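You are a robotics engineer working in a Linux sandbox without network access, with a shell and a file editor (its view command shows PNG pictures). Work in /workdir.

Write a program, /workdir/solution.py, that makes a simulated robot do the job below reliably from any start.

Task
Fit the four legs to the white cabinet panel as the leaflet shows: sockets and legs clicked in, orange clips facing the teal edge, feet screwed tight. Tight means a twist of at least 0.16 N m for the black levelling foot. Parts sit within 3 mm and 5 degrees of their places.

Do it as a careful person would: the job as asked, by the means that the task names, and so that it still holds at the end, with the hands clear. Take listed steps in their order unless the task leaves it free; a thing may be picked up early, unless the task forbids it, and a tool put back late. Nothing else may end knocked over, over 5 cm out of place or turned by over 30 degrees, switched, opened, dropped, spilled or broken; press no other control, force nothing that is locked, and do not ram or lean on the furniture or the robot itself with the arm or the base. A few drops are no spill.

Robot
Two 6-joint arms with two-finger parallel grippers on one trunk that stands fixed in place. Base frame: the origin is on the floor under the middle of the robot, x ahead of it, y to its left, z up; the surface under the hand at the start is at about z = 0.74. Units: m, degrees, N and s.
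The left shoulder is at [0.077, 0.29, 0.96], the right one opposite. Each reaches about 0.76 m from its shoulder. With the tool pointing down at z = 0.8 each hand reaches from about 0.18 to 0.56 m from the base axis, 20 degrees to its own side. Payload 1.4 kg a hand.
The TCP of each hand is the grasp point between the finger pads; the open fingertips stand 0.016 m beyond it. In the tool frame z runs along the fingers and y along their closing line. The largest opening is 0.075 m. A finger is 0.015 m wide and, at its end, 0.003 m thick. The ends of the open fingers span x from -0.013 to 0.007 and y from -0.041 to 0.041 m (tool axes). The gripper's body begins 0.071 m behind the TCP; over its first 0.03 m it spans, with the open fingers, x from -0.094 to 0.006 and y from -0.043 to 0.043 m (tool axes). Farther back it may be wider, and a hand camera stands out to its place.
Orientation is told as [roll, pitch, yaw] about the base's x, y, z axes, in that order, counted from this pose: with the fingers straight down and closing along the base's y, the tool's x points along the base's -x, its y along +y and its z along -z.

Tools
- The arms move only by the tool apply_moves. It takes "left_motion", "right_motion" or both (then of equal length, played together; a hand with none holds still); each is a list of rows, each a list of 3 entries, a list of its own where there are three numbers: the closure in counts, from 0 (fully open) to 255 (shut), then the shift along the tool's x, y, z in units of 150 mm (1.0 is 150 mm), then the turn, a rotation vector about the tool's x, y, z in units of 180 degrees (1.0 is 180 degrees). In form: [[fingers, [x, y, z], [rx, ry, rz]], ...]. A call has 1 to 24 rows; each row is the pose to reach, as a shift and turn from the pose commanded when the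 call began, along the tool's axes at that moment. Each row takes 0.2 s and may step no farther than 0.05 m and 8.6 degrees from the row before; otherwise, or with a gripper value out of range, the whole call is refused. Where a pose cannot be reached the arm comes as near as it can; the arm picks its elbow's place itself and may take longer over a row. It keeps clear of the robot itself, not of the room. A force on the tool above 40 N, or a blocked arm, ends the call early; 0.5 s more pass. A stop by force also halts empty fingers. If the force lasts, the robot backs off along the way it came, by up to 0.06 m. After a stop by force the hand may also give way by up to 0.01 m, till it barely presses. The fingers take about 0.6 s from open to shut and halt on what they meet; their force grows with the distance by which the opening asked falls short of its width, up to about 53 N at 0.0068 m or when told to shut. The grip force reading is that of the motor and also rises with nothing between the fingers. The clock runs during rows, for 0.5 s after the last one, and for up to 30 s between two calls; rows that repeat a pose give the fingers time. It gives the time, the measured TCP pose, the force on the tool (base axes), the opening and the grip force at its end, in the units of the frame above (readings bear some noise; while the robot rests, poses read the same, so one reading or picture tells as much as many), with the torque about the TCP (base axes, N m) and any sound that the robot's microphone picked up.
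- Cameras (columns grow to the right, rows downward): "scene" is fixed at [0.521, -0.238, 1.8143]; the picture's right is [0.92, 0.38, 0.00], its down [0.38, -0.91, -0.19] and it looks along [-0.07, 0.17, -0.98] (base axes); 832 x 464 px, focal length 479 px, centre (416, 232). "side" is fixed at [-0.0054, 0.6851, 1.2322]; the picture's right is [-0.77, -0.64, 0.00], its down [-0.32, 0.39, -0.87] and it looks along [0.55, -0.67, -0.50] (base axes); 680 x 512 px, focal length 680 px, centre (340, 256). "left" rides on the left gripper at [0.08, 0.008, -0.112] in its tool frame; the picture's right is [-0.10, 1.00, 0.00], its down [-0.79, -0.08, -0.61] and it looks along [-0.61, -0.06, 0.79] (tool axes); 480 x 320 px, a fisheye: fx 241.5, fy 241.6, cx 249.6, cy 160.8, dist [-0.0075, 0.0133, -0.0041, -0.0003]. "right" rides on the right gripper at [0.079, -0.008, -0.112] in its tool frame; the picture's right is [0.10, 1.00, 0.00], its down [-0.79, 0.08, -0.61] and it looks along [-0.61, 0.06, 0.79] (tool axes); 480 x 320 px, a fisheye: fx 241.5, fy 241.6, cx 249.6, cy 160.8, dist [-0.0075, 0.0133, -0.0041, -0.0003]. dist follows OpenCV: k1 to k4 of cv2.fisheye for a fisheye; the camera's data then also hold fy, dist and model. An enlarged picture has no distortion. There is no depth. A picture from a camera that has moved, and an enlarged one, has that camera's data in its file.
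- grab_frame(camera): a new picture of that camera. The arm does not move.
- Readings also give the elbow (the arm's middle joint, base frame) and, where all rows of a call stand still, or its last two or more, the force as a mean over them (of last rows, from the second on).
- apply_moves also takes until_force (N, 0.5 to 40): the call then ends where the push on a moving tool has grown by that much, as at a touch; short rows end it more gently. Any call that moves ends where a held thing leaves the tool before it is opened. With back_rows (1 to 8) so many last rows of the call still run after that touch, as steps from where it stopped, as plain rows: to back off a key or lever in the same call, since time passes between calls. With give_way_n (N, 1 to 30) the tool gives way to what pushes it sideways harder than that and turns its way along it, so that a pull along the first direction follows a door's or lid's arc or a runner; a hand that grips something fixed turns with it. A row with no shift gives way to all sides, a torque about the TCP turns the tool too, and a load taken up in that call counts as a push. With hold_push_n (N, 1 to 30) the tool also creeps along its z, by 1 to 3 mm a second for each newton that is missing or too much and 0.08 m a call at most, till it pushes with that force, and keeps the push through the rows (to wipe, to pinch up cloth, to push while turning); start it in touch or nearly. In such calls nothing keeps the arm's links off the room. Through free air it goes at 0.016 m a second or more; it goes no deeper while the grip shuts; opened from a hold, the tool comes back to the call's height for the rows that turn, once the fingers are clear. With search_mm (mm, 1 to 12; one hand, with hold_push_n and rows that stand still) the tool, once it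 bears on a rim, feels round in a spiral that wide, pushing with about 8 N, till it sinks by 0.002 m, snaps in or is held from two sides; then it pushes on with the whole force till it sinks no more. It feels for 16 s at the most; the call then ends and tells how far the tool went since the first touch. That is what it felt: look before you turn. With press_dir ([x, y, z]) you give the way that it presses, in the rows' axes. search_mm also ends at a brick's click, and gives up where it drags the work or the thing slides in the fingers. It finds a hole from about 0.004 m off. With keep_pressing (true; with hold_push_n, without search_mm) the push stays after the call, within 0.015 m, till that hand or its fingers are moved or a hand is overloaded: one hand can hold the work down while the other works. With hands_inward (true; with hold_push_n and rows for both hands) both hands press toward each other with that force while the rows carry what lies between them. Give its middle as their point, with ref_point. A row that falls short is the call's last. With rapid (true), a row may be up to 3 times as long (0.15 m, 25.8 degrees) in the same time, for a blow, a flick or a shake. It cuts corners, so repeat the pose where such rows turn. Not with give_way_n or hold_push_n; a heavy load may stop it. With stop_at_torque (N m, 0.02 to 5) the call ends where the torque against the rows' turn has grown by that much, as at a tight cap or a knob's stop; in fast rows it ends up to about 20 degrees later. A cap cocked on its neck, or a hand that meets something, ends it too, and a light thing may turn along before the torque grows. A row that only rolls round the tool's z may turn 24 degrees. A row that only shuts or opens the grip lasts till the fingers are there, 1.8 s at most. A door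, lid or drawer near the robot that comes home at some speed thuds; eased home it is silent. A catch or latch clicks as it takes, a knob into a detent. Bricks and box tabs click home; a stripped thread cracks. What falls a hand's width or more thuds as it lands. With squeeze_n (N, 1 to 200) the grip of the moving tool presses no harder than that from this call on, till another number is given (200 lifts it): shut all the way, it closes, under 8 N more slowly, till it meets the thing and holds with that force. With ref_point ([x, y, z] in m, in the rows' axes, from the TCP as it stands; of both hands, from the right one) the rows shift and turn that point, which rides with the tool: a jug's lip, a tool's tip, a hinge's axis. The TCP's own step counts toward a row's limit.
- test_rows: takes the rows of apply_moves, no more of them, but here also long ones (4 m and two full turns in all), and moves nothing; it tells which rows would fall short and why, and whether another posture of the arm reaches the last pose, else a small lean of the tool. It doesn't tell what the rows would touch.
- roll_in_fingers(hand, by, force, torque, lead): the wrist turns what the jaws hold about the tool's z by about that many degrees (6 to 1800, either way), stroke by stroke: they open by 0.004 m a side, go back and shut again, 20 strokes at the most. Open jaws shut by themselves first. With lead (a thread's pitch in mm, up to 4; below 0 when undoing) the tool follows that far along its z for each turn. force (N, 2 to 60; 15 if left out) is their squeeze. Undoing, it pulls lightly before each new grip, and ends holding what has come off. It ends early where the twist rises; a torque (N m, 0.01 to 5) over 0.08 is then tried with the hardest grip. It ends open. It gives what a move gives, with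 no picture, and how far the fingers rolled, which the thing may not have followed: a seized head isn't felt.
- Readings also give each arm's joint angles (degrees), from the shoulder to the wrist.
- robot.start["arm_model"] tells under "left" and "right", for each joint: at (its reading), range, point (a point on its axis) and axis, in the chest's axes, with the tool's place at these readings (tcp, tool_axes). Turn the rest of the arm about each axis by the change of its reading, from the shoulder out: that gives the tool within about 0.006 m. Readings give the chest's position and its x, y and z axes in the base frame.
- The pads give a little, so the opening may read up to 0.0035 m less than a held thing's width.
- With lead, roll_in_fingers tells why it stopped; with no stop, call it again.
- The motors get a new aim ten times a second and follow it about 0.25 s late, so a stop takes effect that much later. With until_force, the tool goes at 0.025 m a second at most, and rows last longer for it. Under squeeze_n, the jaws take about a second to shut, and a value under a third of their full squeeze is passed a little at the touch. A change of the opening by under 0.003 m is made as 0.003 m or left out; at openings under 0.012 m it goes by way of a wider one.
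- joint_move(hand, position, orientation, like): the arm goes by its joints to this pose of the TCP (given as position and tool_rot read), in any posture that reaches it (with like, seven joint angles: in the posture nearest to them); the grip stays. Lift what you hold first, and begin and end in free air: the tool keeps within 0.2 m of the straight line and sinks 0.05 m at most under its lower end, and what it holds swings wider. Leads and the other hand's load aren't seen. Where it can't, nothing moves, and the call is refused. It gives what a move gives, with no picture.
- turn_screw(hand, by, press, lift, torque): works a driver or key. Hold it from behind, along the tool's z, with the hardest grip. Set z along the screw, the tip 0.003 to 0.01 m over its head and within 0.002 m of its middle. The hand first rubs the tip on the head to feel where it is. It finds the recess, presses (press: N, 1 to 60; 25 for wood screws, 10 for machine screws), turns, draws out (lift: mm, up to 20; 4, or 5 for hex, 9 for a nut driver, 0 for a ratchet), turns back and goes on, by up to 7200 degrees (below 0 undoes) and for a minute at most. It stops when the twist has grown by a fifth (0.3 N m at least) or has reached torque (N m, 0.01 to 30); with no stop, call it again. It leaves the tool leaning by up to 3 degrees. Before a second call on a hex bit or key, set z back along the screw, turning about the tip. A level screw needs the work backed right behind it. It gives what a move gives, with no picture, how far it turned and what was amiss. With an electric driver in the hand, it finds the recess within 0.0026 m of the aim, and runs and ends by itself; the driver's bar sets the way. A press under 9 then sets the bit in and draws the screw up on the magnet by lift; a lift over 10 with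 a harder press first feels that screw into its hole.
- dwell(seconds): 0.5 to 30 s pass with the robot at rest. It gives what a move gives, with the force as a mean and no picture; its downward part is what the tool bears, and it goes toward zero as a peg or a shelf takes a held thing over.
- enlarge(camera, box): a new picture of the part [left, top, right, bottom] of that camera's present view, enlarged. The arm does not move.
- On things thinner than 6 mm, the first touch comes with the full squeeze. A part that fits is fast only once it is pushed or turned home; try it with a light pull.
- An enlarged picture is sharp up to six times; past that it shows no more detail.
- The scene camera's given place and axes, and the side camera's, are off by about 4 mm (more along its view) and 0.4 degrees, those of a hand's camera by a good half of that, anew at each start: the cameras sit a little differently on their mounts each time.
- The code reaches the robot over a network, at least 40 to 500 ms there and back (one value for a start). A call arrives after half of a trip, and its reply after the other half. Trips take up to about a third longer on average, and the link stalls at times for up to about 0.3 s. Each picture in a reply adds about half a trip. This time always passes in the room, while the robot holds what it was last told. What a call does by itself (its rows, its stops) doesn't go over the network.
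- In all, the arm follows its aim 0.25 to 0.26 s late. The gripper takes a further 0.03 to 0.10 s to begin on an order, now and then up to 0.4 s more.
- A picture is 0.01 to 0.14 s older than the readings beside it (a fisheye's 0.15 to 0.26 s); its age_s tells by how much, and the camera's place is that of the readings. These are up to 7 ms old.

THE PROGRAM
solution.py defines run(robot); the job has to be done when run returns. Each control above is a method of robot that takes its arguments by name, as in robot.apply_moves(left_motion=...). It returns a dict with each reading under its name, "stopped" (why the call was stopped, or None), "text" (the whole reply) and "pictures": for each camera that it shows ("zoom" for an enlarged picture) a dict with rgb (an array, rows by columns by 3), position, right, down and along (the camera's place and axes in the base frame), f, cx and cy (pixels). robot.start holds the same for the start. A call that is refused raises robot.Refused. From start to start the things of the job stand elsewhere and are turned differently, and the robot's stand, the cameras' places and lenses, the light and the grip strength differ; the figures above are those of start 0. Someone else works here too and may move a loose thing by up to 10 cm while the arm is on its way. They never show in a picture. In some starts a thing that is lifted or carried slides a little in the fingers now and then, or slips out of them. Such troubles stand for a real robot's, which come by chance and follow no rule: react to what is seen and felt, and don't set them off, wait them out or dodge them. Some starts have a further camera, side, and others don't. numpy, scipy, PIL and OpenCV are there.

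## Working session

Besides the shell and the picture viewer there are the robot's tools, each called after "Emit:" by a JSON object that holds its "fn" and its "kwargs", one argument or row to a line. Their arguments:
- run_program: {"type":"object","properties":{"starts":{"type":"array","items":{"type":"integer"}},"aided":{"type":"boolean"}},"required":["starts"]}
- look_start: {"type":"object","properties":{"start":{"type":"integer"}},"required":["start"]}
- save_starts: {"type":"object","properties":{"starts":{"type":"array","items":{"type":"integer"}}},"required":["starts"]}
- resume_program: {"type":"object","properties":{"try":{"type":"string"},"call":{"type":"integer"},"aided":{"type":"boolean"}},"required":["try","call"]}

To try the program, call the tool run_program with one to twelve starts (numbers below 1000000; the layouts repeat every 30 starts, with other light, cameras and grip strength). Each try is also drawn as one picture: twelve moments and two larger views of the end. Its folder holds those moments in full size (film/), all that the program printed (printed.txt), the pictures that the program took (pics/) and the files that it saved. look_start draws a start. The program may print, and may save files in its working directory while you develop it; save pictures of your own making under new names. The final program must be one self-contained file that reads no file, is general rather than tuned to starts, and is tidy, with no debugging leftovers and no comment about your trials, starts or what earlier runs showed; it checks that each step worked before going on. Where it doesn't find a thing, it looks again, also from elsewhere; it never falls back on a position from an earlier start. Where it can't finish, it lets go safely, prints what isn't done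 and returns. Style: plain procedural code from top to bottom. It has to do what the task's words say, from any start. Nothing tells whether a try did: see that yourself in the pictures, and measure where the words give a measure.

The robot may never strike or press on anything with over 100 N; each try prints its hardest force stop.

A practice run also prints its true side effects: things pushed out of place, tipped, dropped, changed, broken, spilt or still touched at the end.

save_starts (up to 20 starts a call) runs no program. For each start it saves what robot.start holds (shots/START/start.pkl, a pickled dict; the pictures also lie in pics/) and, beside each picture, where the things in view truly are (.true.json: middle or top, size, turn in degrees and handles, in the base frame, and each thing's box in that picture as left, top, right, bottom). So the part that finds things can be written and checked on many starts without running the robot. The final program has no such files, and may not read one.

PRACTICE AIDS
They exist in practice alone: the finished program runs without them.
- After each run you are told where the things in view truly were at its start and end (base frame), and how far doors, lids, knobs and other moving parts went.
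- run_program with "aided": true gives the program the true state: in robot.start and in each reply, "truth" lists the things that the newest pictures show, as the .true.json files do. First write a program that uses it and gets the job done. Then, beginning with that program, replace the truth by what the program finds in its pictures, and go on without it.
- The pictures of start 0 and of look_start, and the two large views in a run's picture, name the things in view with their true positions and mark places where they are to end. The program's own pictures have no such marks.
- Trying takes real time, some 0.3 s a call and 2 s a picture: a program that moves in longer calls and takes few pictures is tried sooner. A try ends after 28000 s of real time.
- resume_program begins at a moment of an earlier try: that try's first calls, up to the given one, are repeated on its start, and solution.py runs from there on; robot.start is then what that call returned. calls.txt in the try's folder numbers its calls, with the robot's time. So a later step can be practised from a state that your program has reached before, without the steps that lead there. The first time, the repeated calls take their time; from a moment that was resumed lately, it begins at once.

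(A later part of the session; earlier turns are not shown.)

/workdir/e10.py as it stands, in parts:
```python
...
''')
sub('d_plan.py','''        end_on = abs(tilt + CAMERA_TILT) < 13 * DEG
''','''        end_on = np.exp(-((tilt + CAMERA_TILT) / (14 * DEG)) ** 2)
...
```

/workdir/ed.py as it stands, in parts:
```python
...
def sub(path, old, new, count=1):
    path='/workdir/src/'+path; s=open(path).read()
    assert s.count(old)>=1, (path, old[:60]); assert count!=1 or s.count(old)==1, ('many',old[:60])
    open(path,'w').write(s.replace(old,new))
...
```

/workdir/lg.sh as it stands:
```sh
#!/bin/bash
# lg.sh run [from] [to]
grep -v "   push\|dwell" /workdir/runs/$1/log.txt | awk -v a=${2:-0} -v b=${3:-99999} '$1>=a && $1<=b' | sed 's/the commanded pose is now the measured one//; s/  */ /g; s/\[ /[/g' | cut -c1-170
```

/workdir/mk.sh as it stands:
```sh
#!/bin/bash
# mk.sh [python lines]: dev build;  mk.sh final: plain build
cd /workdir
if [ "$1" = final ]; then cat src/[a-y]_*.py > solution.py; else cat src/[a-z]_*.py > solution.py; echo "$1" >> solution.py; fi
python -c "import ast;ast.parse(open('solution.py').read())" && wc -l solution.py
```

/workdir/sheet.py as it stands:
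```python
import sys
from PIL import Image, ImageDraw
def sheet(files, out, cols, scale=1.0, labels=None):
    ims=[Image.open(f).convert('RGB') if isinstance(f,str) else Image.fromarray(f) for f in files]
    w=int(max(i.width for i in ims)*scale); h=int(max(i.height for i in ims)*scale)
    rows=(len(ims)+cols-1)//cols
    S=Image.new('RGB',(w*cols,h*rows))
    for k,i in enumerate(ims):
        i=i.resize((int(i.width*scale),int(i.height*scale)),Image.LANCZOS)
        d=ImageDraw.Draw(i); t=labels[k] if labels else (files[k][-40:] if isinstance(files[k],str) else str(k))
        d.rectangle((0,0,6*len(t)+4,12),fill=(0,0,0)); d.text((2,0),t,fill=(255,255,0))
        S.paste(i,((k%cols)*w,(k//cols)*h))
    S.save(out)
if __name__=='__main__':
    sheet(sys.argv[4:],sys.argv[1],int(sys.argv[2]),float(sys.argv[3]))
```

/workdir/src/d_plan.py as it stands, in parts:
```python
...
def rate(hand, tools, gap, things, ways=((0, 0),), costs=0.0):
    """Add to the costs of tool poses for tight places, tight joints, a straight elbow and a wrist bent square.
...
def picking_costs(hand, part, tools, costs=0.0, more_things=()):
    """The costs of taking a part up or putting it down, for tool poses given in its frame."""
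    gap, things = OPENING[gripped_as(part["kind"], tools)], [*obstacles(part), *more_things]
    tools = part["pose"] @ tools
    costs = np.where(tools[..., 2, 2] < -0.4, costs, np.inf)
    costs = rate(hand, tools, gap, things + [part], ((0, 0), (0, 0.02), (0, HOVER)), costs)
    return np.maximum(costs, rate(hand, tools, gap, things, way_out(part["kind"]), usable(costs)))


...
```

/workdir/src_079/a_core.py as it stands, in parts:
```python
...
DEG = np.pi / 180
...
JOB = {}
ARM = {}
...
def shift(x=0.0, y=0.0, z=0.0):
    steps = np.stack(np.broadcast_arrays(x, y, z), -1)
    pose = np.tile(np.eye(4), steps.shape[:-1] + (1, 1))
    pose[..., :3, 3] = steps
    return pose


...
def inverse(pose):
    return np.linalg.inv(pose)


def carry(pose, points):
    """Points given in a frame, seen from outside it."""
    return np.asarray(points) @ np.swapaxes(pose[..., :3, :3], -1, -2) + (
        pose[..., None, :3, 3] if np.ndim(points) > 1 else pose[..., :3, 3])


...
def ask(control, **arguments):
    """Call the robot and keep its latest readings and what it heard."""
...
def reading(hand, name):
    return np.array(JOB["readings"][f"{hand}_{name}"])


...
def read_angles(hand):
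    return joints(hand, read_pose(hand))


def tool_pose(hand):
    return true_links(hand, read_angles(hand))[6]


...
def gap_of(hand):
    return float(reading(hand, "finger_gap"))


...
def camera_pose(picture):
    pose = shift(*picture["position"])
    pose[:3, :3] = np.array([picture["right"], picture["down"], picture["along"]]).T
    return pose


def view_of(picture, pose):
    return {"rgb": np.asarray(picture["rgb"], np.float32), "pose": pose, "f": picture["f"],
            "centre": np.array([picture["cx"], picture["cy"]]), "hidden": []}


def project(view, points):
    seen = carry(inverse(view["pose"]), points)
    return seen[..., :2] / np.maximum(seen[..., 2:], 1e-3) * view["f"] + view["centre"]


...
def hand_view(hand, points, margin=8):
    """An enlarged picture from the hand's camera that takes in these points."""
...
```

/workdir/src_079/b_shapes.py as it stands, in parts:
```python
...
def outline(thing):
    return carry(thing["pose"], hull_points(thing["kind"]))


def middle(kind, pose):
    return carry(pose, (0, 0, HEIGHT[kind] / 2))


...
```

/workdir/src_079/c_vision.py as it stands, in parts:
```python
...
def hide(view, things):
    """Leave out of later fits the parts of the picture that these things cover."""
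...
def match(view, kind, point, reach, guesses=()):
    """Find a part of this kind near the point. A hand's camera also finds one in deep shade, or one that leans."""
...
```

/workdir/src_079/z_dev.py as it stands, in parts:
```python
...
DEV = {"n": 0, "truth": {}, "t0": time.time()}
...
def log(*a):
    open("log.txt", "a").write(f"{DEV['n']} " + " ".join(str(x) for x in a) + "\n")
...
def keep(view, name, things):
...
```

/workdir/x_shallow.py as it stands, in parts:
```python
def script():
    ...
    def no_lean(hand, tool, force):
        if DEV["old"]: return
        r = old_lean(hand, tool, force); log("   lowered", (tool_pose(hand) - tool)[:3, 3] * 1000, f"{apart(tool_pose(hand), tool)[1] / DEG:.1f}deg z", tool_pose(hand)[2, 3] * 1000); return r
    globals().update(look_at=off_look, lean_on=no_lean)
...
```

```bash
cd /workdir && python - <<'E'
s=open('x_shallow.py').read()
s=s.replace('''tool_pose(hand)[2, 3] * 1000); return r''','''tool_pose(hand)[2, 3] * 1000, "tool z,y,x up", tool_pose(hand)[2, 2::-1] * 100, "q", read_angles(hand) / DEG, "lag", (ARM[hand]["aim"] - read_angles(hand)) / DEG, "F", reading(hand, "wrist_force"))
        p = [p for p in JOB["loose"] if p["kind"] == "leg"][0]; t = tool_pose(hand)
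        v = hand_view(hand, outline(p), 30); hide(v, []); v["plain"] = False; s = match(v, "leg", middle("leg", p["pose"]), 0.014, [shift(*-np.array(DEV["err"])) @ p["pose"]]); keep(v, "x", [s])
        g = inverse(t) @ s["pose"]; a = g[:3, 2]; log("   axis at x=0:", (g[:3, 3] - a * g[0, 3] / a[0]) * 1000, a * 100, "tips z", carry(t, [(x, y * (gap_of(hand) / 2 + 0.003), 0.016) for x in (-0.008, 0.007) for y in (-1, 1)])[:, 2] * 1000)
        pic = ask("grab_frame", camera="side")["pictures"]["side"]; c = project(view_of(pic, camera_pose(pic)), t[:3, 3])
        try: Image.fromarray(np.asarray(ask("enlarge", camera="side", box=[int(max(c[0] - 50, 0)), int(c[1] - 50), int(max(c[0] + 50, 60)), int(c[1] + 50)])["pictures"]["zoom"]["rgb"], np.uint8)).save(f"z_{DEV['n']:04d}_side.jpg")
        except Exception as e: log(c, e)
        return r''')
open('x_shallow.py','w').write(s)
E
./mk.sh "$(cat x_shallow.py)
DEV['cases']=[(0,(0,0,0),0),(0,(0,0,0.005),0),(0,(0.004,0,0.005),0),(0,(-0.004,0,-0.003),0.008),(0,(0,0,0.005),0.008),(0,(0,0,0.003),0),(1,(0,0,0),0),(1,(0,0,0.003),0)]"
```

```text
2425 solution.py
```

Emit:
{"fn": "resume_program", "kwargs": {
  "try": "080_start326",
  "call": 384,
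  "aided": true
}}

```text
start 326: the program ran to its end; ended at 999 s after 165 calls; force stops 0; side effects: none; picture: runs/084_start326/film.png
truly, at the start (base frame, m): white cabinet panel middle [0.502, 0.07, 0.749], turned -90.0 degrees; orange plinth clip middle [0.456, 0.372, 0.748], turned 177.0 degrees; orange plinth clip middle [0.555, -0.265, 0.748], turned 74.0 degrees; black leg socket middle [0.558, 0.429, 0.76], turned -20.0 degrees; grey cabinet leg middle [0.333, 0.151, 0.756], turned 137.0 degrees; black levelling foot middle [0.367, 0.315, 0.757], turned 162.0 degrees; black leg socket middle [0.504, -0.141, 0.764], turned -92.0 degrees; grey cabinet leg middle [0.652, -0.193, 0.756], turned 97.0 degrees; black levelling foot middle [0.325, -0.069, 0.757], turned 92.0 degrees; black leg socket middle [0.657, 0.309, 0.76], turned -177.0 degrees; grey cabinet leg middle [0.723, 0.377, 0.756], turned 7.0 degrees; black levelling foot middle [0.288, 0.419, 0.757], turned -139.0 degrees; black leg socket middle [0.594, -0.144, 0.764], turned -92.0 degrees; grey cabinet leg middle [0.41, -0.157, 0.756], turned 147.0 degrees; black levelling foot middle [0.444, -0.276, 0.757], turned -42.0 degrees; shelf pin box middle [0.374, -0.568, 0.903], turned -86.0 degrees
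truly, at the end (base frame, m): white cabinet panel middle [0.502, 0.07, 0.749], turned -90.0 degrees; orange plinth clip middle [0.456, 0.372, 0.748], turned 177.0 degrees; orange plinth clip middle [0.555, -0.265, 0.748], turned 74.0 degrees; black leg socket middle [0.58, 0.175, 0.766], turned -30.0 degrees; grey cabinet leg middle [0.58, -0.035, 0.813], turned 140.0 degrees; black levelling foot middle [0.367, 0.315, 0.757], turned 162.0 degrees; black leg socket middle [0.43, -0.035, 0.766], turned -100.0 degrees; grey cabinet leg middle [0.43, -0.035, 0.813], turned -111.0 degrees; black levelling foot middle [0.325, -0.069, 0.757], turned 92.0 degrees; black leg socket middle [0.43, 0.175, 0.766], turned -132.0 degrees; grey cabinet leg middle [0.852, 0.38, 0.756], turned 177.0 degrees; black levelling foot middle [0.288, 0.419, 0.757], turned -139.0 degrees; black leg socket middle [0.58, -0.035, 0.766], turned -32.0 degrees; grey cabinet leg middle [0.58, 0.175, 0.813], turned -106.0 degrees; black levelling foot middle [0.444, -0.276, 0.757], turned -42.0 degrees; shelf pin box middle [0.374, -0.568, 0.903], turned -86.0 degrees
540 the fingers missed the leg
```

```bash
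cd /workdir && grep -v "push\|dwell" runs/084_start326/log.txt | sed 's/  */ /g' | cut -c1-230; python - <<'E'
import glob,numpy as np
from PIL import Image
from sheet import sheet
fs=sorted(glob.glob('runs/084_start326/z_*_x.jpg')+glob.glob('runs/084_start326/z_*_side.jpg')); ims=[]
for f in fs:
    i=Image.open(f); i.thumbnail((380,380)); ims.append(np.array(i))
sheet(ims,'o.png',4,1.0,[f[-15:] for f in fs])
E
```

```text
384 plan left 9.3 [720.7 384.8 755.2] tilt 93 stage [560. 450.]
384 CASE 0 (0, 0, 0)
389 look_at share 0.85 found 157 moved [ 3. 2.5 -0.3] 5deg err[ 4.5 1.7 -1. ] tilt 89/90
397 lowered [-2.5 -0.1 -4.3] 0.7deg z 766.5928966946348 tool z,y,x up [-80.1 -59.8 -2.6] q [ 11.3 71.3 51.7 18.7 1.6 -88.2] lag [ 0.2 0.8 1.1 2. -0.2 0.5] F [-2.9 -0.5 2.9]
398 axis at x=0: [ 0. -3.3 16.2] [-99.9 -0.9 4.6] tips z [768.1 739.9 767.7 739.5]
401 shut 0.0313 tilt 37
404 held 0.0311
406 in_hand share 0.89 found 91 moved [ 1.1 0.2 -4.2] [-0. 1.4 -0.6] err[2.8 2.4 2.4] tilt 90/90
406 wide 0.60 72 m8 swing 151 near m36 m34
412 CASE 0 (0, 0, 0.005)
415 look_at share 0.81 found 156 moved [-0.7 2.1 1.2] 1deg err[3.8 2.7 0.2] tilt 89/90
418 lowered [-2.3 0.5 -5.6] 1.1deg z 766.3171809110262 tool z,y,x up [-80.4 -59.4 -2.4] q [ 7.8 72.4 49.4 20.2 -1. -92. ] lag [-0.1 1.1 1.4 1.8 -0.5 0.3] F [1. 0.5 3.7]
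419 axis at x=0: [ 0. -1. 14.1] [-99.9 3.1 2.1] tips z [767.6 739.7 767.2 739.3]
422 shut 0.0304 tilt 37
425 held 0.0306
427 in_hand share 0.94 found 64 moved [-0.1 -0.5 1.7] [0. 2.2 0.8] err[2.6 0.7 1.7] tilt 90/90
427 wide 0.89 44 m15 swing 172 near m31 m24
432 CASE 0 (0.004, 0, 0.005)
436 look_at share 0.83 found 152 moved [ 0.8 -0.3 0.3] 2deg err[4.6 1.4 0.5] tilt 89/90
440 lowered [-2.8 1.2 -5.8] 0.7deg z 766.5366413475123 tool z,y,x up [-80. -59.9 -2. ] q [ 7.5 73.7 46.9 21.2 -2.1 -93.7] lag [-0. 0.8 1.1 2.3 -0.5 0.5] F [6.5 1.5 2.6]
441 axis at x=0: [ 0. 1.2 11.5] [-99.9 -0.7 4.4] tips z [767.8 740. 767.5 739.7]
444 shut 0.0304 tilt 37
447 held 0.0306
449 in_hand share 0.91 found 62 moved [-2.8 -0.8 2.2] [0. 2.6 1.1] err[3. 1.1 0.6] tilt 90/90
449 wide 0.89 41 m15 swing 171 near m31 m22
454 CASE 0 (-0.004, 0, -0.003)
457 look_at share 0.82 found 152 moved [ 0.9 0.1 -0.6] 3deg err[ 3.5 0.5 -0.1] tilt 89/90
460 lowered [-0.9 0.5 -2.6] 0.4deg z 766.8949955015735 tool z,y,x up [-79.7 -60.4 -2.3] q [ 14.2 69. 56.6 15.7 0. -90.5] lag [ 0.1 1.6 0.7 2.7 -0.6 0.3] F [-1.6 -0.7 3.3]
461 axis at x=0: [ 0. -5.2 20.3] [-99.8 -0.5 6.3] tips z [768.5 740.2 768.1 739.8]
464 shut 0.0304 tilt 38
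467 held 0.0304
468 in_hand share 1.00 found 89 moved [-0.9 -1. -0.8] [-0. 0.9 -1.3] err[2.4 1.5 1.8] tilt 91/90
473 CASE 0 (0, 0, 0.005)
476 look_at share 0.92 found 148 moved [-3.3 1.2 0.1] 2deg err[4.2 2.7 0. ] tilt 88/90
479 lowered [-2.6 1.7 -5.5] 1.1deg z 766.0480445887254 tool z,y,x up [-80.3 -59.5 -3.3] q [ 6.6 75.2 43.4 23.8 -5.9 -97.8] lag [-0.1 1.6 0.7 2.5 -0.4 0.2] F [-1. -0.3 4.1]
480 axis at x=0: [ 0. 1. 12.9] [-99.8 -0.8 5.7] tips z [767.5 739.4 767. 738.9]
483 shut 0.0311 tilt 37
486 held 0.0311
488 in_hand share 0.92 found 69 moved [ 0.6 -0.3 2.9] [0. 2.7 0.7] err[ 2.7 -0.2 1.7] tilt 91/90
488 wide 0.96 54 m21 swing 173 near m32 m28
495 CASE 0 (0, 0, 0.003)
498 look_at share 0.93 found 124 moved [ 1.8 0.5 -0.9] 3deg err[ 4. 1.2 -0.9] tilt 91/90
505 lowered [-5.2 -0.5 -5. ] 1.4deg z 766.957721091198 tool z,y,x up [-80.6 -59.1 1.2] q [ 10.7 75.7 42.7 23.9 -0.9 -95.2] lag [-0. 1. 0.4 1.9 -0.3 0.3] F [-2.1 -1. 2.2]
506 axis at x=0: [ 0. -4.1 17.9] [-99.9 0.9 -4.3] tips z [767.8 740.2 767.9 740.3]
509 shut 0.0306 tilt 36
512 held 0.0306
514 in_hand share 0.90 found 83 moved [ 0.4 -0. -2.9] [-0. -1.1 -0.1] err[ 2.5 -0.7 2. ] tilt 91/90
514 wide 0.67 65 m12 swing 152 near m33 m30
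518 CASE 1 (0, 0, 0)
521 look_at share 0.84 found 152 moved [ 1.1 -3. 0.7] 3deg err[ 4.2 -0.8 -0.2] tilt 89/90
524 shut 0.0292 tilt 37
526 held 0.0292
527 in_hand share 0.94 found 96 moved [-3. -0. -0.9] [0. 3.1 0.1] err[2.6 2.4 1.2] tilt 92/90
531 CASE 1 (0, 0, 0.003)
534 look_at share 0.91 found 140 moved [ 3. 2.8 -0.3] 3deg err[ 3.1 3. -0.5] tilt 88/90
540 PRINT the fingers missed the leg
540 via script > pick
549 survey ccffffl panel [501.3 78.6] 179.8 off [-3.7 8.6 0. ]
549 END t 230
```

View /workdir/o.png

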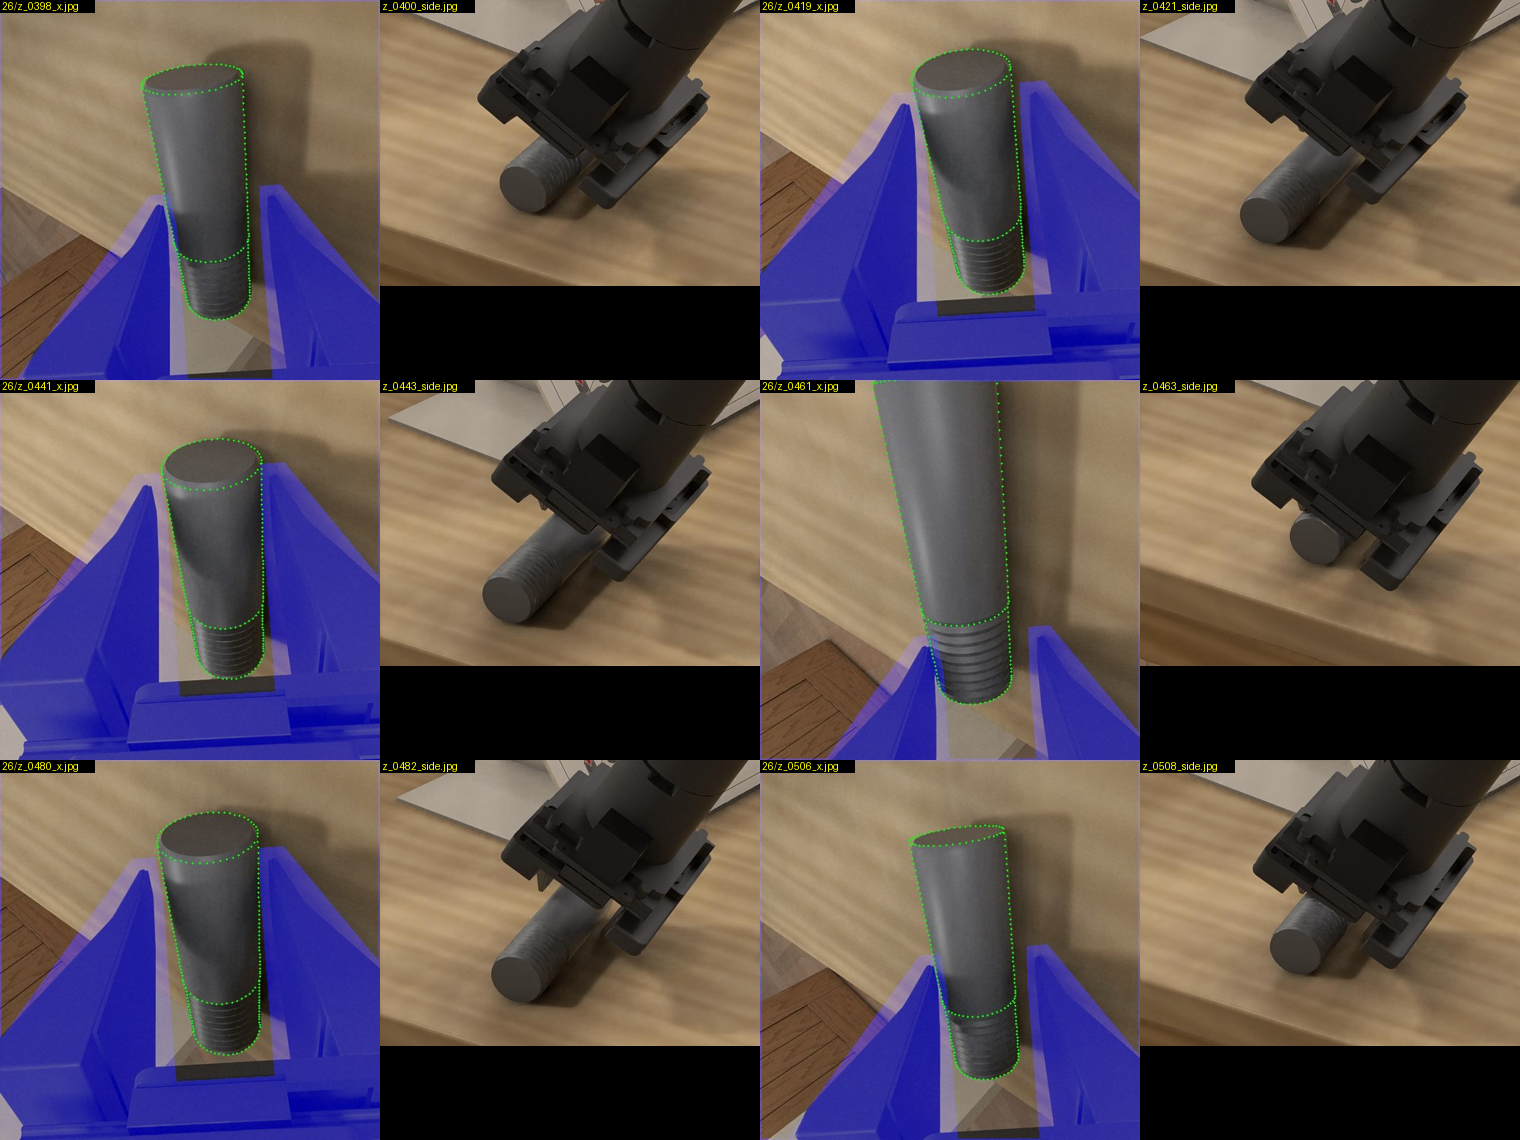

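```bash
cd /workdir && PYTHONPATH=. python - <<'E'
from ed import *
sub('d_plan.py','''    costs = np.where(tools[..., 2, 2] < -0.4, costs, np.inf)
    costs = rate(hand, tools, gap, things + [part]''','''    costs = np.where((tools[..., 2, 2] < -0.4) & (np.abs(tools[..., 2, 1]) < 0.64), costs, np.inf)
    costs = rate(hand, tools, gap, things + [part]''')
E
./mk.sh 'DEV.update(resume="/workdir/runs/080_start329/s_0412.pkl", stop=470, verbose=1)'
```

```text
2397 solution.py
```

Emit:
{"fn": "resume_program", "kwargs": {
  "try": "079_start329",
  "call": 412,
  "aided": true
}}

```text
start 329: the program ran to its end; ended at 1038 s after 100 calls; force stops 0; side effects: none; picture: runs/085_start329/film.png
truly, at the start (base frame, m): white cabinet panel middle [0.42, 0.031, 0.749], turned -93.0 degrees; orange plinth clip middle [0.714, 0.306, 0.748], turned -48.0 degrees; orange plinth clip middle [0.596, -0.291, 0.748], turned -104.0 degrees; black leg socket middle [0.324, 0.36, 0.76], turned 122.0 degrees; grey cabinet leg middle [0.591, 0.244, 0.756], turned -85.0 degrees; black levelling foot middle [0.477, 0.37, 0.757], turned -1.0 degrees; black leg socket middle [0.48, -0.182, 0.764], turned -90.0 degrees; grey cabinet leg middle [0.277, -0.252, 0.756], turned -11.0 degrees; black levelling foot middle [0.355, -0.175, 0.757], turned -75.0 degrees; black leg socket middle [0.505, 0.241, 0.764], turned -93.0 degrees; grey cabinet leg middle [0.55, 0.375, 0.756], turned 24.0 degrees; black levelling foot middle [0.269, 0.257, 0.757], turned 48.0 degrees; black leg socket middle [0.422, -0.314, 0.76], turned 50.0 degrees; grey cabinet leg middle [0.703, -0.277, 0.756], turned -73.0 degrees; black levelling foot middle [0.321, -0.366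, 0.757], turned -12.0 degrees; socket rack middle [0.46, 0.243, 0.748], turned -93.0 degrees
truly, at the end (base frame, m): white cabinet panel middle [0.418, 0.031, 0.749], turned -94.0 degrees; orange plinth clip middle [0.714, 0.306, 0.748], turned -48.0 degrees; orange plinth clip middle [0.596, -0.291, 0.748], turned -104.0 degrees; black leg socket middle [0.353, 0.14, 0.766], turned 47.0 degrees; grey cabinet leg middle [0.49, -0.079, 0.813], turned -158.0 degrees; black levelling foot middle [0.477, 0.37, 0.757], turned -1.0 degrees; black leg socket middle [0.49, -0.079, 0.766], turned -64.0 degrees; grey cabinet leg middle [0.34, -0.07, 0.813], turned -74.0 degrees; black levelling foot middle [0.355, -0.175, 0.757], turned -75.0 degrees; black leg socket middle [0.503, 0.131, 0.766], turned -73.0 degrees; grey cabinet leg middle [0.503, 0.131, 0.813], turned -92.0 degrees; black levelling foot middle [0.269, 0.257, 0.757], turned 48.0 degrees; black leg socket middle [0.34, -0.07, 0.766], turned 152.0 degrees; grey cabinet leg middle [0.353, 0.14, 0.813], turned 34.0 degrees; black levelling foot middle [0.321, -0.366, 0.757], turned -12.0 degrees; shelf pin box middle [0.324, -0.618, 0.903], turned -86.0 degrees
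436 Setback: the right arm stopped: stopped in row 1 (right hand): the held thing left the tool; the commanded pose is now the measured one.
```

```bash
cd /workdir && ./lg.sh 085_start329 | cut -c1-130 | head -60
```

```text
417 survey ccffffl panel [421.2 26.5] 176.4 off [0.2 -4.3 0. ]
417 STEP ('leg', 2) t 481
417 plan right 17.3 [791.1 -266. 756.1] tilt 91 stage [420. 30.]
423 look_at share 0.89 found 143 moved [1. 0. 2.2] 2deg err[-1.1 -0.7 2.2] tilt 89/90
424 steer 1 [-0.2 -0.7 1.2] 0.1deg lag [0.2 0.6 -0.3 -0.4 -0.2 0.3]
425 steer 1 [0.4 -0.6 -0.5] 0.4deg lag [0.3 0.4 -0.3 0.6 0.6 0.4]
427 shut 0.0303 tilt 48
429 steer 2 [-0.6 1. -1.6] 0.2deg lag [-0.2 -1.1 0.3 -0.9 -0.4 0.2]
430 steer 1 [-0.5 -0.4 1. ] 0.2deg lag [-0.1 -0.9 0.2 -1. -0.3 -0.3]
434 in_hand share 0.97 found 30 moved [-0.3 -0.4 1.9] [-0.5 0.7 -0.4] err[0. 2.7 2. ] tilt 91/88
435 ! stopped in row 1 (right hand): the held thing left the tool; 
436 PRINT Setback: the right arm stopped: stopped in row 1 (right hand): the held thing left the tool; .
436 via persist > fit_part > put_down > steer > nudge > move
444 survey ccffffl panel [421.2 26.6] 176.4 off [0.2 -4.3 0. ]
444 STEP ('leg', 2) t 527
444 plan left 6.0 [447.3 42.3 773.2] tilt 88 stage [304.6 375.4]
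449 look_at share 0.84 found 158 moved [0.6 -0.5 -1.4] 2deg err[0.7 0. -2.2] tilt 90/90
453 steer 4 [1. 1.1 1.9] 0.4deg lag [-0.1 -0.4 -0.2 0.3 0.1 -0.2]
455 steer 2 [0.4 0.3 -0.1] 0.1deg lag [-0.2 0.4 -0.3 0.2 0.1 -0.3]
456 shut 0.0303 tilt 15
457 steer 1 [0.5 1.3 -1.4] 0.2deg lag [-0.3 -0.5 -0.8 0.8 0. -0.5]
458 steer 1 [0.7 0.4 -0.4] 0.3deg lag [-0.4 -0.7 -0.3 0.5 -0.2 -0.4]
462 in_hand share 0.93 found 107 moved [-0.3 -0.1 -1.3] [0.1 0.7 0.3] err[0. 0.9 0.4] tilt 91/91
462 wide 0.93 96 m39 swing 1 near m43 m37
463 steer 1 [-1.9 -0.3 -1.7] 0.5deg lag [-0.3 0.2 -0. -0.1 0. -0.3]
464 steer 1 [-2.6 0.5 1.8] 0.4deg lag [-0.4 0.9 0.1 -1. -0.1 -0.4]
466 steer 1 [0.5 0.9 0.1] 0.3deg lag [0. -0.3 -0.3 0.5 0.3 0.2]
466 plan left 1.3 [340. 340. 756.] tilt 90 
469 look_at share 0.95 found 149 moved [-6.4 -0.6 -0.3] 2deg err[-1.6 -0.3 -0.3] tilt 88/90
470 steer 1 [0.7 1.3 1.2] 0.3deg lag [0. -0.4 0.6 -0.6 0.5 0. ]
474 steer 4 [1.3 -0.5 0.3] 0.2deg lag [-0.2 -0.6 0.8 -0.6 0.3 -0.2]
475 shut 0.0309 tilt 13
476 steer 1 [1. 0.7 -0.6] 0.4deg lag [-0.3 -0.3 -0.4 0.7 0.3 -0.5]
477 steer 1 [0.2 -0. -0.2] 0.1deg lag [-0.3 -0.3 -0.6 0.9 0.3 -0.5]
478 in_hand share 0.94 found 100 moved [-0.2 0.1 -1.7] [-0. 2.8 0.2] err[-0.1 -0.3 1.1] tilt 90/90
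483 in_hand share 0.89 found 101 moved [0.1 0. 0.1] [0. 0.4 -0.2] err[-1.1 -0.3 -0.7] tilt 1/0
483 wide 0.85 102 m33 swing 3 near m41 m35
484 at_hole share 1.00 found 80 moved [-1.4 -2. -0.2] [0.2 0.1 0.3] | socket 0.93 86 top [1.4 -0.7 -0.2] tilt 0.8
486 steer 2 [-0.4 0.6 -1.1] 0.4deg lag [-0.2 -0.3 -0.5 0.4 -0.2 -0.3]
488 enters True [0.6 -0.2 -3.9] tilt 78
489 sinks True [0.2 0.6 3.1]
492 steer 1 [-0.1 0.1 -0.2] 0.3deg lag [-0.3 -0.4 -0.6 1.1 -0.1 -0. ]
497 at_hole share 1.00 found 83 moved [0.5 0.2 0.1] [0.1 -0.1 0.1] | leg 0.93 151 top [3. -0.1 3.9] tilt 2.8
499 steer 2 [-0.2 0. -1.5] 0.2deg lag [-0.1 0.4 -0.5 0.6 0.6 -0.3]
503 ! ['heard: snap']
503 pressed [-2.1 0.8 -2.3] tilt 5
505 steer 1 [0.6 0.6 0.1] 0.3deg lag [-0.2 -0.4 -0.3 0.3 -0.1 -0.5]
512 survey ccffff panel [421.1 26.5] 176.4 off [0.1 -4.3 0. ]
512 STEP ('clip', 3) t 639
512 END t 639
```

```bash
cd /workdir && awk '/^def hide/,/^def parts_in/' src/c_vision.py; awk '/^def find_panel/,0' src/c_vision.py
```

```text
def hide(view, things):
    """Leave out of later fits the parts of the picture that these things cover."""
    covered = [project(view, 1.04 * points - 0.04 * points.mean(0)) for points in map(outline, things)
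               if carry(inverse(view["pose"]), points.mean(0))[2] > 0.05]
    mask = np.zeros(view["rgb"].shape[:2], np.uint8)
    for pixels in view["hidden"] + covered:
        cv2.fillConvexPoly(mask, cv2.convexHull(np.clip(pixels, -3000, 3000).astype(np.int32)), 1)
    view["open"] = 1 - cv2.dilate(mask, np.ones((5, 5))).astype(np.float32)
    view["open"][[0, 1, -2, -1]] = view["open"][:, [0, 1, -2, -1]] = 0


def pixel_size(view, point):
    return length(point - view["pose"][:3, 3]) / view["f"]


def visible_edges(view, kind, pose, spacing):
    """Edge points in view, their pixels, the normals there (outward on the outline) and which are outline."""
    eye = carry(inverse(pose), view["pose"][:3, 3])
    points, ways = map(np.concatenate, edges(kind, eye, spacing))
    rays = unit(points - eye)
    across = np.cross(rays, ways)
    keep, across = length(across) > 0.2, unit(across)
    outer = np.ones(len(points), bool)
    if kind != "panel":
        def free(offset):
            return np.isinf(first_hit(kind, eye, unit(points + offset * across - eye)))
        near = 3.5 * pixel_size(view, pose[:3, 3])
        ahead, behind = free(0.0001), free(-0.0002)
        outer = ahead != behind
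        keep &= (first_hit(kind, eye, rays) > length(points - eye) - 0.0005) & (outer | ~(free(near) | free(-near)))
        across[behind] *= -1
        on_panel = inverse(JOB["panel"]["pose"]) @ pose
        blocked = first_hit("panel", carry(on_panel, eye), rays @ on_panel[:3, :3].T)
        keep &= (blocked < 0) | (blocked > length(points - eye) - 0.01)
    world = carry(pose, points[keep])
    pixels = project(view, world)
    normals = unit(project(view, carry(pose, (points + 1e-4 * ways)[keep])) - pixels)[:, ::-1] * (1, -1)
    outward = project(view, carry(pose, (points + 1e-4 * across)[keep])) - pixels
    normals *= np.sign((normals * outward).sum(1))[:, None]
    shown = carry(inverse(view["pose"]), world)[:, 2] > 0.03
    return world[shown], pixels[shown], normals[shown], outer[keep][shown]


def edge_steps(view, kind, pixels, normals, outer, half):
    """The step in tone across each edge point, at several places of each.

    A grey part may be lighter or darker than what lies behind it, unless that is known to be the table.
    """
    tone, light = (sample(image, pixels - half * normals[:, None]) - sample(image, pixels + half * normals[:, None])
                   for image in tones(view, kind)[:2])
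    if kind not in ("panel", "clip"):
        plain = on_table(on_ray(view, pixels.mean(1), TABLE), 0.004) & view.get("plain", True)
        tone = np.where(plain[:, None], tone, np.hypot(tone, 0.25 * light))
    return np.where(outer[:, None], tone, np.abs(light)) * sample(view["open"], pixels)


def rough_match(view, kind, pose, reach):
    """Slide a thing level within reach to where the picture bears it out best. Returns the pose and its merit."""
    _, pixels, normals, outer = visible_edges(view, kind, pose, 0.005)
    if len(pixels) < 8:
        return pose, 0.0
    step = max(0.002, reach / 17)
    grid = np.arange(-reach, reach + 1e-6, step)
    slides = np.stack(np.meshgrid(grid, grid, [0.0]), -1).reshape(-1, 3)
    centre = middle(kind, pose)
    moved = pixels[:, None] + project(view, centre + slides) - project(view, centre)
    steps = edge_steps(view, kind, moved, normals, outer, max(0.8 * step / pixel_size(view, centre), 1.3))
    merits = (np.clip(steps / sample(tones(view, kind)[2], moved) / 0.35, -0.3, 1) - 0.3).sum(0)
    return shift(*slides[merits.argmax()]) @ pose, merits.max()


def fit(view, kind, pose, spread, reaches, axes=np.eye(3)):
    """Refine a pose on the picture's edges, searching ever nearer (reaches, in m).

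    The spread tells how far it may be off in shift and turn, along these axes. Returns the pose, the
    share of the visible outline that was found, how many points that outline has, and a merit.
    """
    centre = middle(kind, pose)
    size, frame = pixel_size(view, centre), shift(*centre)
    frame[:3, :3] = axes
    start, change, prior = inverse(frame) @ pose, np.zeros(6), np.diag(1 / np.square(spread))
    result = {"kind": kind, "pose": pose, "share": 0.0, "outline": 0, "merit": -99.0}
    for reach in reaches:
        reach = max(reach / size, 2.0)
        points, pixels, normals, outer = visible_edges(view, kind, pose, 0.004 if kind == "panel" else 0.002)
        if len(points) < 8:
            return result
        offsets = np.arange(-np.ceil(reach), np.ceil(reach) + 0.1, 0.5)
        places = pixels[:, None] + offsets[:, None] * normals[:, None]
        steps = np.maximum(edge_steps(view, kind, places, normals, outer, 1.0), 0)
        best = (np.sqrt(steps) * np.exp(-0.5 * (offsets / reach) ** 2)).argmax(1)
        around = np.clip(best[:, None] + np.arange(-3, 4), 0, len(offsets) - 1)
        peaks = np.take_along_axis(steps, around, 1)
        strength = peaks.max(1) / sample(tones(view, kind)[2], pixels[:, None])[:, 0]
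        peaks = np.maximum(peaks - 0.5 * peaks.max(1, keepdims=True), 0) + 1e-9
        misses = (peaks * offsets[around]).sum(1) / peaks.sum(1)
        shown = sample(view["open"], pixels[:, None])[:, 0] > 0.99
        trust = np.clip(strength / 0.12 - 0.5, 0, 1) * np.where(outer, 1, 0.3) * shown
        slopes = np.stack([((project(view, points + 1e-5 * axis) - pixels) * normals).sum(1) / 1e-5
                           for axis in axes.T], 1)
        slopes = np.hstack([slopes, np.cross(carry(inverse(frame), points) - change[:3], slopes)])
        step = np.zeros(6)
        for scale in (reach, reach / 2, reach / 3, reach / 4):
            weights = trust / (scale**2 + (misses - slopes @ step) ** 2)
            information = slopes.T * weights @ slopes / 3
            step = np.linalg.solve(information + prior, slopes.T * weights @ misses / 3 - prior @ change)
        change = change + step
        pose = frame @ pose_of(change) @ start
        found = trust * (np.abs(misses - slopes @ step) < max(0.0007 / size, 1.4))
    count = max((outer & shown).sum(), 1)
    merit = found[outer].sum() - 0.5 * count + (found / 0.3 - 0.45)[~outer & shown].sum() * 0.5
    return {"kind": kind, "pose": pose, "share": found[outer].sum() / count, "outline": count, "merit": merit}


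# ---------------------------------------------------------------- finding things

def support(point):
    """The height of what lies under a point: the panel, a rack or the table."""
    for thing in JOB["fixtures"] + [JOB["panel"]]:
        local = carry(inverse(thing["pose"]), point) * (1, 1, 0)
        if thing["kind"] in ("panel", "rack") and distance(thing["kind"], local) <= 0:
            return thing["pose"][2, 3], thing["kind"]
    return TABLE, "table"


def resting(kind, point, tilt, azimuth):
    """The pose of a part that rests at that tilt with its middle over the point."""
    pose = spin("z", azimuth) @ spin("y", tilt * DEG) @ shift(z=-HEIGHT[kind] / 2)
    height, under = support(point)
    sunk = 0.012 if (kind, tilt, under) == ("socket", 0, "rack") else 0
    return shift(point[0], point[1], height - sunk - carry(pose, hull_points(kind))[:, 2].min()) @ pose


def on_ray(view, pixels, z):
    """The points at height z that show at these pixels."""
    rays = np.insert((pixels - view["centre"]) / view["f"], 2, 1, -1) @ view["pose"][:3, :3].T
    return view["pose"][:3, 3] + rays * (z - view["pose"][2, 3]) / np.minimum(rays[..., 2:], -1e-3)


def end_for_end(leg):
    return leg @ shift(z=HEIGHT["leg"]) @ spin("y", np.pi)


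def ridges(view, leg):
    """How plainly the ridges of a thread show at the top of a leg with this pose."""
    eye = carry(inverse(leg), view["pose"][:3, 3])
    around, z = np.meshgrid(np.arctan2(eye[1], eye[0]) + np.linspace(-0.8, 0.8, 7), np.linspace(0.069, 0.097, 57),
                            indexing="ij")
    pixels = project(view, carry(leg, np.stack([0.0155 * np.cos(around), 0.0155 * np.sin(around), z], -1)))
    shades = np.diff(np.log(sample(tones(view, "leg")[1], pixels) + 30)) * sample(view["open"], pixels)[:, 1:]
    return np.abs(shades @ (np.hanning(56) * np.exp(2j * np.pi * z[0, 1:] / PITCH))).mean()


def thread_up(view, leg, guesses):
    """Turn a leg's pose so that its top is the threaded end. A guess is overruled only by plain ridges."""
    alike = [guess[:3, 2] @ leg[:3, 2] for guess in guesses if abs(guess[:3, 2] @ leg[:3, 2]) > 0.7]
    leg = end_for_end(leg) if sum(alike) < 0 else leg
    bar = 3 * ridges(view, leg) + 0.1 if alike else ridges(view, leg)
    return end_for_end(leg) if ridges(view, end_for_end(leg)) > bar else leg


def best_fit(view, kind, point, reach, guesses, tilts):
    """The best fit of a part of this kind near the point, lying at one of these tilts or posed as guessed."""
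    trials = []
    for tilt in tilts:
        turns = 24 if kind == "clip" else 1 if tilt % 180 == 0 else 18 if kind == "leg" else 12
        for azimuth in np.arange(turns) * (np.pi if kind == "leg" else 2 * np.pi) / turns:
            height = middle(kind, resting(kind, point, tilt, azimuth))[2]
            pose = resting(kind, on_ray(view, project(view, point), height), tilt, azimuth)
            trials.append((*rough_match(view, kind, pose, reach), tilt))
    trials.sort(key=lambda trial: -trial[1])
    ranked = [trial[2] for trial in trials]
    spread = (0.005, 0.005, 0.0015, 0.06, 0.06, 0.2) if tilts == RESTS[kind] else (0.005, 0.005, 0.004, 0.2, 0.2, 0.2)
    reaches = (0.004, 0.003, 0.002, 0.001, 0.001)
    parts = [fit(view, kind, rough_match(view, kind, pose, share * reach)[0], spread, reaches)
             for pose in guesses for share in (0, 0.3, 1)]
    for rank, (pose, _, tilt) in enumerate(trials):
        if rank < 2 or ranked.index(tilt) == rank and rank < 16:
            parts.append(fit(view, kind, pose, spread, reaches))
            parts[-1]["merit"] -= 18 * (tilt == 180)
    part = max(parts, key=lambda part: part["merit"])
    if "on_camera" in view and part["share"] < 0.9 and tilt_of(part["pose"]) < 160:
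        # An edge near by, such as the table's, may have caught the fit, so try again from just beside it.
        centre = shift(*middle(kind, part["pose"]))
        jogs = shift(*circle(0.003, 0, 6).T)[:, None] @ centre @ spin("z", np.array([-3, 0, 3]) * DEG) @ inverse(centre)
        parts = [fit(view, kind, jog @ part["pose"], spread, reaches[2:]) for jog in jogs.reshape(-1, 4, 4)]
    return max(parts + [part], key=lambda part: part["merit"])


def turned_like(kind, pose, other):
    """A part's pose with its middle where it is, but turned as the other pose."""
    return shift(*middle(kind, pose) - middle(kind, other)) @ other


def match(view, kind, point, reach, guesses=()):
    """Find a part of this kind near the point. A hand's camera also finds one in deep shade, or one that leans."""
    part = best_fit(view, kind, point, reach, guesses, RESTS[kind])
    for other, tilts in ((dict(view, plain=False), RESTS[kind]), (view, LEANS[kind])):
        if "on_camera" in view and part["share"] < 0.8:
            trial = best_fit(other, kind, point, reach, guesses, tilts)
            agrees = length(outline(trial).mean(0) - outline(part).mean(0)) < 0.004
            if trial["merit"] > max(part["merit"] + 10, 30) and trial["share"] > (0.7 if agrees else 0.88):
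                part = trial
    if kind == "foot" and tilt_of(part["pose"]) < 9:
        upright = turned_like(kind, part["pose"], np.eye(4))
        part["pose"] = fit(view, kind, upright, (0.005, 0.005, 0.0015, 0.003, 0.003, 0.2), (0.002, 0.001))["pose"]
    if kind == "leg":
        part["pose"] = thread_up(view, part["pose"], guesses)
    return part


def blobs(view, mask, smallest, largest):
    """Points on the table where the mask is thickest, within these radii."""
    depth = cv2.distanceTransform(mask.astype(np.uint8), cv2.DIST_L2, 5)
    points = []
    while len(points) < 60:
        row, column = np.unravel_index(depth.argmax(), depth.shape)
        point = on_ray(view, np.array([column, row]) + 0.5, TABLE + 0.018)
        radius = depth[row, column]
        if radius < max(smallest / pixel_size(view, point), 2):
            break
        if radius * pixel_size(view, point) < largest:
            points.append(point)
        cv2.circle(depth, (int(column), int(row)), int(1.6 * radius) + 1, 0, -1)
    return points


def is_seen(part):
    return part["share"] > 0.55 and part["share"] * part["outline"] > 45


def filling(view, mask, part):
    """How much of a part's inside the mask takes up."""
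    centre = middle(part["kind"], part["pose"])
    points = centre + np.multiply.outer((0.3, 0.5, 0.7), carry(part["pose"], hull_points(part["kind"])) - centre)
    shown = sample(view["open"], project(view, points))
    return (sample(mask.astype(np.float32), project(view, points)) * shown).sum() / max(shown.sum(), 1)


def covers(thing, point):
    """Whether a point lies in a thing, or among the props behind the leaflet."""
    kind, local = thing["kind"], carry(inverse(thing["pose"]), point)
    if kind == "leaflet":
        return local[2] < 0.006 and abs(local[1]) < 0.24
    return distance(kind, local) < 0.006 or kind in RESTS and length(local - HEIGHT[kind] / 2 * UP) < 0.025


def count_of(kind, place):
    return sum(part["kind"] == kind for part in JOB[place])


def parts_in(view, known):
def find_panel(view):
    """Find the white panel anywhere before the robot, or else where it last lay, and which edge is the teal one."""
    xs, ys, white = np.arange(0.25, 0.75, 0.008), np.arange(-0.3, 0.3, 0.008), np.log(tones(view, "panel")[0] + 25)
    wood = np.percentile(sample(white, project(view, np.stack(np.meshgrid(xs, ys, TABLE), -1)[:, :, 0])), 35)
    anywhere = find_board(view, np.maximum(white, wood), top_corners("panel") + PANEL_TOP * UP, xs, ys,
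                          np.arange(0, 180, 4))[1]
    label = np.stack(np.meshgrid(np.linspace(0.095, 0.125, 9), np.linspace(-0.04, 0.04, 15), 0.0), -1)[:, :, 0]
    last = JOB["panel"]["pose"]
    for pose in (shift(z=PANEL_TOP) @ anywhere, last):
        teal = [np.diff(np.log(sample(view["rgb"], project(view, carry(pose, label * (side, 1, 1)))) + 10))[..., 0]
                for side in (1, -1)]
        tealer = np.mean(teal[0] - teal[1])
        move_panel(pose @ spin("z", np.pi * (tealer < 0)))
        hide(view, JOB["fitted"])
        panel = fit(view, "panel", JOB["panel"]["pose"], (0.01, 0.01, 0.01, 0.003, 0.003, 0.1),
                    (0.012, 0.008, 0.005, 0.003, 0.002, 0.001))
        if panel["share"] > 0.7 and abs(tealer) > 0.05:
            move_panel(panel["pose"])
            return
    move_panel(last)
    raise Setback("the panel is not to be seen")


def move_panel(pose):
    """Take this as the panel's pose, set level, with all that is fitted to it."""
    pose = shift(pose[0, 3], pose[1, 3], PANEL_TOP) @ spin("z", heading(pose))
    change = pose @ inverse(JOB["panel"]["pose"])
    for thing in JOB["fitted"] + [JOB["panel"]]:
        thing["pose"] = change @ thing["pose"]


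def find_table(view):
    """The x of the table's front edge and the y of its left and right edges; it is darker beyond them."""
    x, y = JOB["panel"]["pose"][:2, 3]
    xs, ys = np.arange(x + 0.2, 0.12, -0.002), np.arange(y - 0.52, y + 0.52, 0.002)
    pixels = project(view, np.stack(np.meshgrid(xs, ys, TABLE, indexing="ij"), -1)[:, :, 0])
    green = np.ma.array(np.log(sample(view["rgb"], pixels)[..., 1] + 10), mask=sample(view["open"], pixels) < 0.99)

    def drops(image):
        steps = np.ma.sort(image[:, :-9] - np.ma.maximum(image[:, 3:-6], image[:, 9:]), 0)
        usual = steps[steps.count(0) * 7 // 10, np.arange(steps.shape[1])].filled(0)
        return np.pad(np.clip(usual, 0, 0.3) * (steps.count(0) > 40), (1, 8))

    span = round(TABLE_WIDTH / 0.002)
    right = np.argmax(drops(green[:200])[span:] + drops(green[:200, ::-1])[::-1][:-span])
    fronts = drops(green[:, right:right + span].T) * (xs < x - 0.13)
    return xs[np.argmax(np.append(fronts[:-1] > 0.14, True))], ys[right + span], ys[right]


def on_table(point, inset):
    front, left, right = JOB["table"]
    return (point[..., 0] > front + inset) & (point[..., 0] < 0.9) & (
        point[..., 1] < left - inset) & (point[..., 1] > right + inset)


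def find_fixtures(view):
    """The racks, the leaflet, the table and the cabinet along its right edge."""
    x, y = JOB["panel"]["pose"][:2, 3]
    fixtures = []
    red, green, blue = cv2.split(np.log(cv2.GaussianBlur(view["rgb"], (0, 0), 1.5) + 10))
    for side in (-1, 1):
        contrast, pose = find_board(view, green - blue, top_corners("rack") + (TABLE + 0.016) * UP,
                                    x + np.arange(-0.2, 0.2, 0.005), y + side * np.arange(0.14, 0.36, 0.005),
                                    np.arange(0, 180, 4))
        if contrast > 0.2:
            fixtures.append({"kind": "rack", "pose": shift(z=TABLE + 0.016) @ pose})
    lean = shift(z=TABLE) @ spin("y", -60 * DEG)
    paper = cv2.morphologyEx(blue - red + 0.3 * blue, cv2.MORPH_CLOSE, np.ones((5, 5)))
    contrast, pose = find_board(view, paper, carry(lean, top_corners("leaflet")), x + np.arange(0.12, 0.42, 0.006),
                                y + np.arange(-0.25, 0.25, 0.008), np.arange(-24, 25, 2))
    fixtures.append({"kind": "leaflet", "pose": pose @ lean})
    hide(view, fixtures + [JOB["panel"]])
    JOB["table"] = find_table(view)
    return fixtures + [{"kind": "table", "pose": shift(z=TABLE)},
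                       {"kind": "cabinet", "pose": shift(0, JOB["table"][2], TABLE)}]


def find_trunk(view):
    """The robot's own trunk as the scene camera has it, which is off by as much as all else that it sees."""
    hide(view, [])
    beam = fit(dict(view, plain=False), "beam", np.eye(4), (0.008, 0.008, 1e-4, 1e-4, 1e-4, 0.004),
               (0.016, 0.012, 0.008, 0.005, 0.003))
    return [dict(thing, pose=beam["pose"] @ thing["pose"]) for thing in BODY]


def sharp_scene(whole):
    """The scene camera's picture, pieced together from enlarged ones where the work lies."""
    size = np.array(whole["rgb"].shape[1::-1])
    zoom = min((whole["pose"][2, 3] - TABLE) / whole["f"] / 0.001, 6)
    view = {"rgb": cv2.resize(whole["rgb"], None, fx=zoom, fy=zoom), "pose": whole["pose"], "f": whole["f"] * zoom,
            "centre": whole["centre"] * zoom, "hidden": []}
    points = np.stack(np.meshgrid(np.arange(0.1, 0.9, 0.02), np.arange(-0.7, 0.7, 0.02), TABLE), -1).reshape(-1, 3)
    pixels = project(whole, points[on_table(points, -0.06)])
    pixels, tile = pixels[within(whole, pixels)], size / zoom
    low, high = pixels.min(0), pixels.max(0)
    starts = [np.linspace(first, max(last - span, first), int((last - first) / span) + 1)
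              for first, last, span in zip(low, high, tile)]
    for corner in np.stack(np.meshgrid(*starts), -1).reshape(-1, 2):
        if ((pixels > corner) & (pixels < corner + tile)).all(1).any():
            paste(view, scene_view([*corner, *np.minimum(corner + tile, size)]))
    return view


def paste(view, piece):
    scale = view["f"] / piece["f"]
    offset = view["centre"] - 0.5 - scale * (piece["centre"] - 0.5)
    cv2.warpAffine(piece["rgb"], np.c_[scale * np.eye(2), offset], view["rgb"].shape[1::-1], view["rgb"],
                   borderMode=cv2.BORDER_TRANSPARENT)
```

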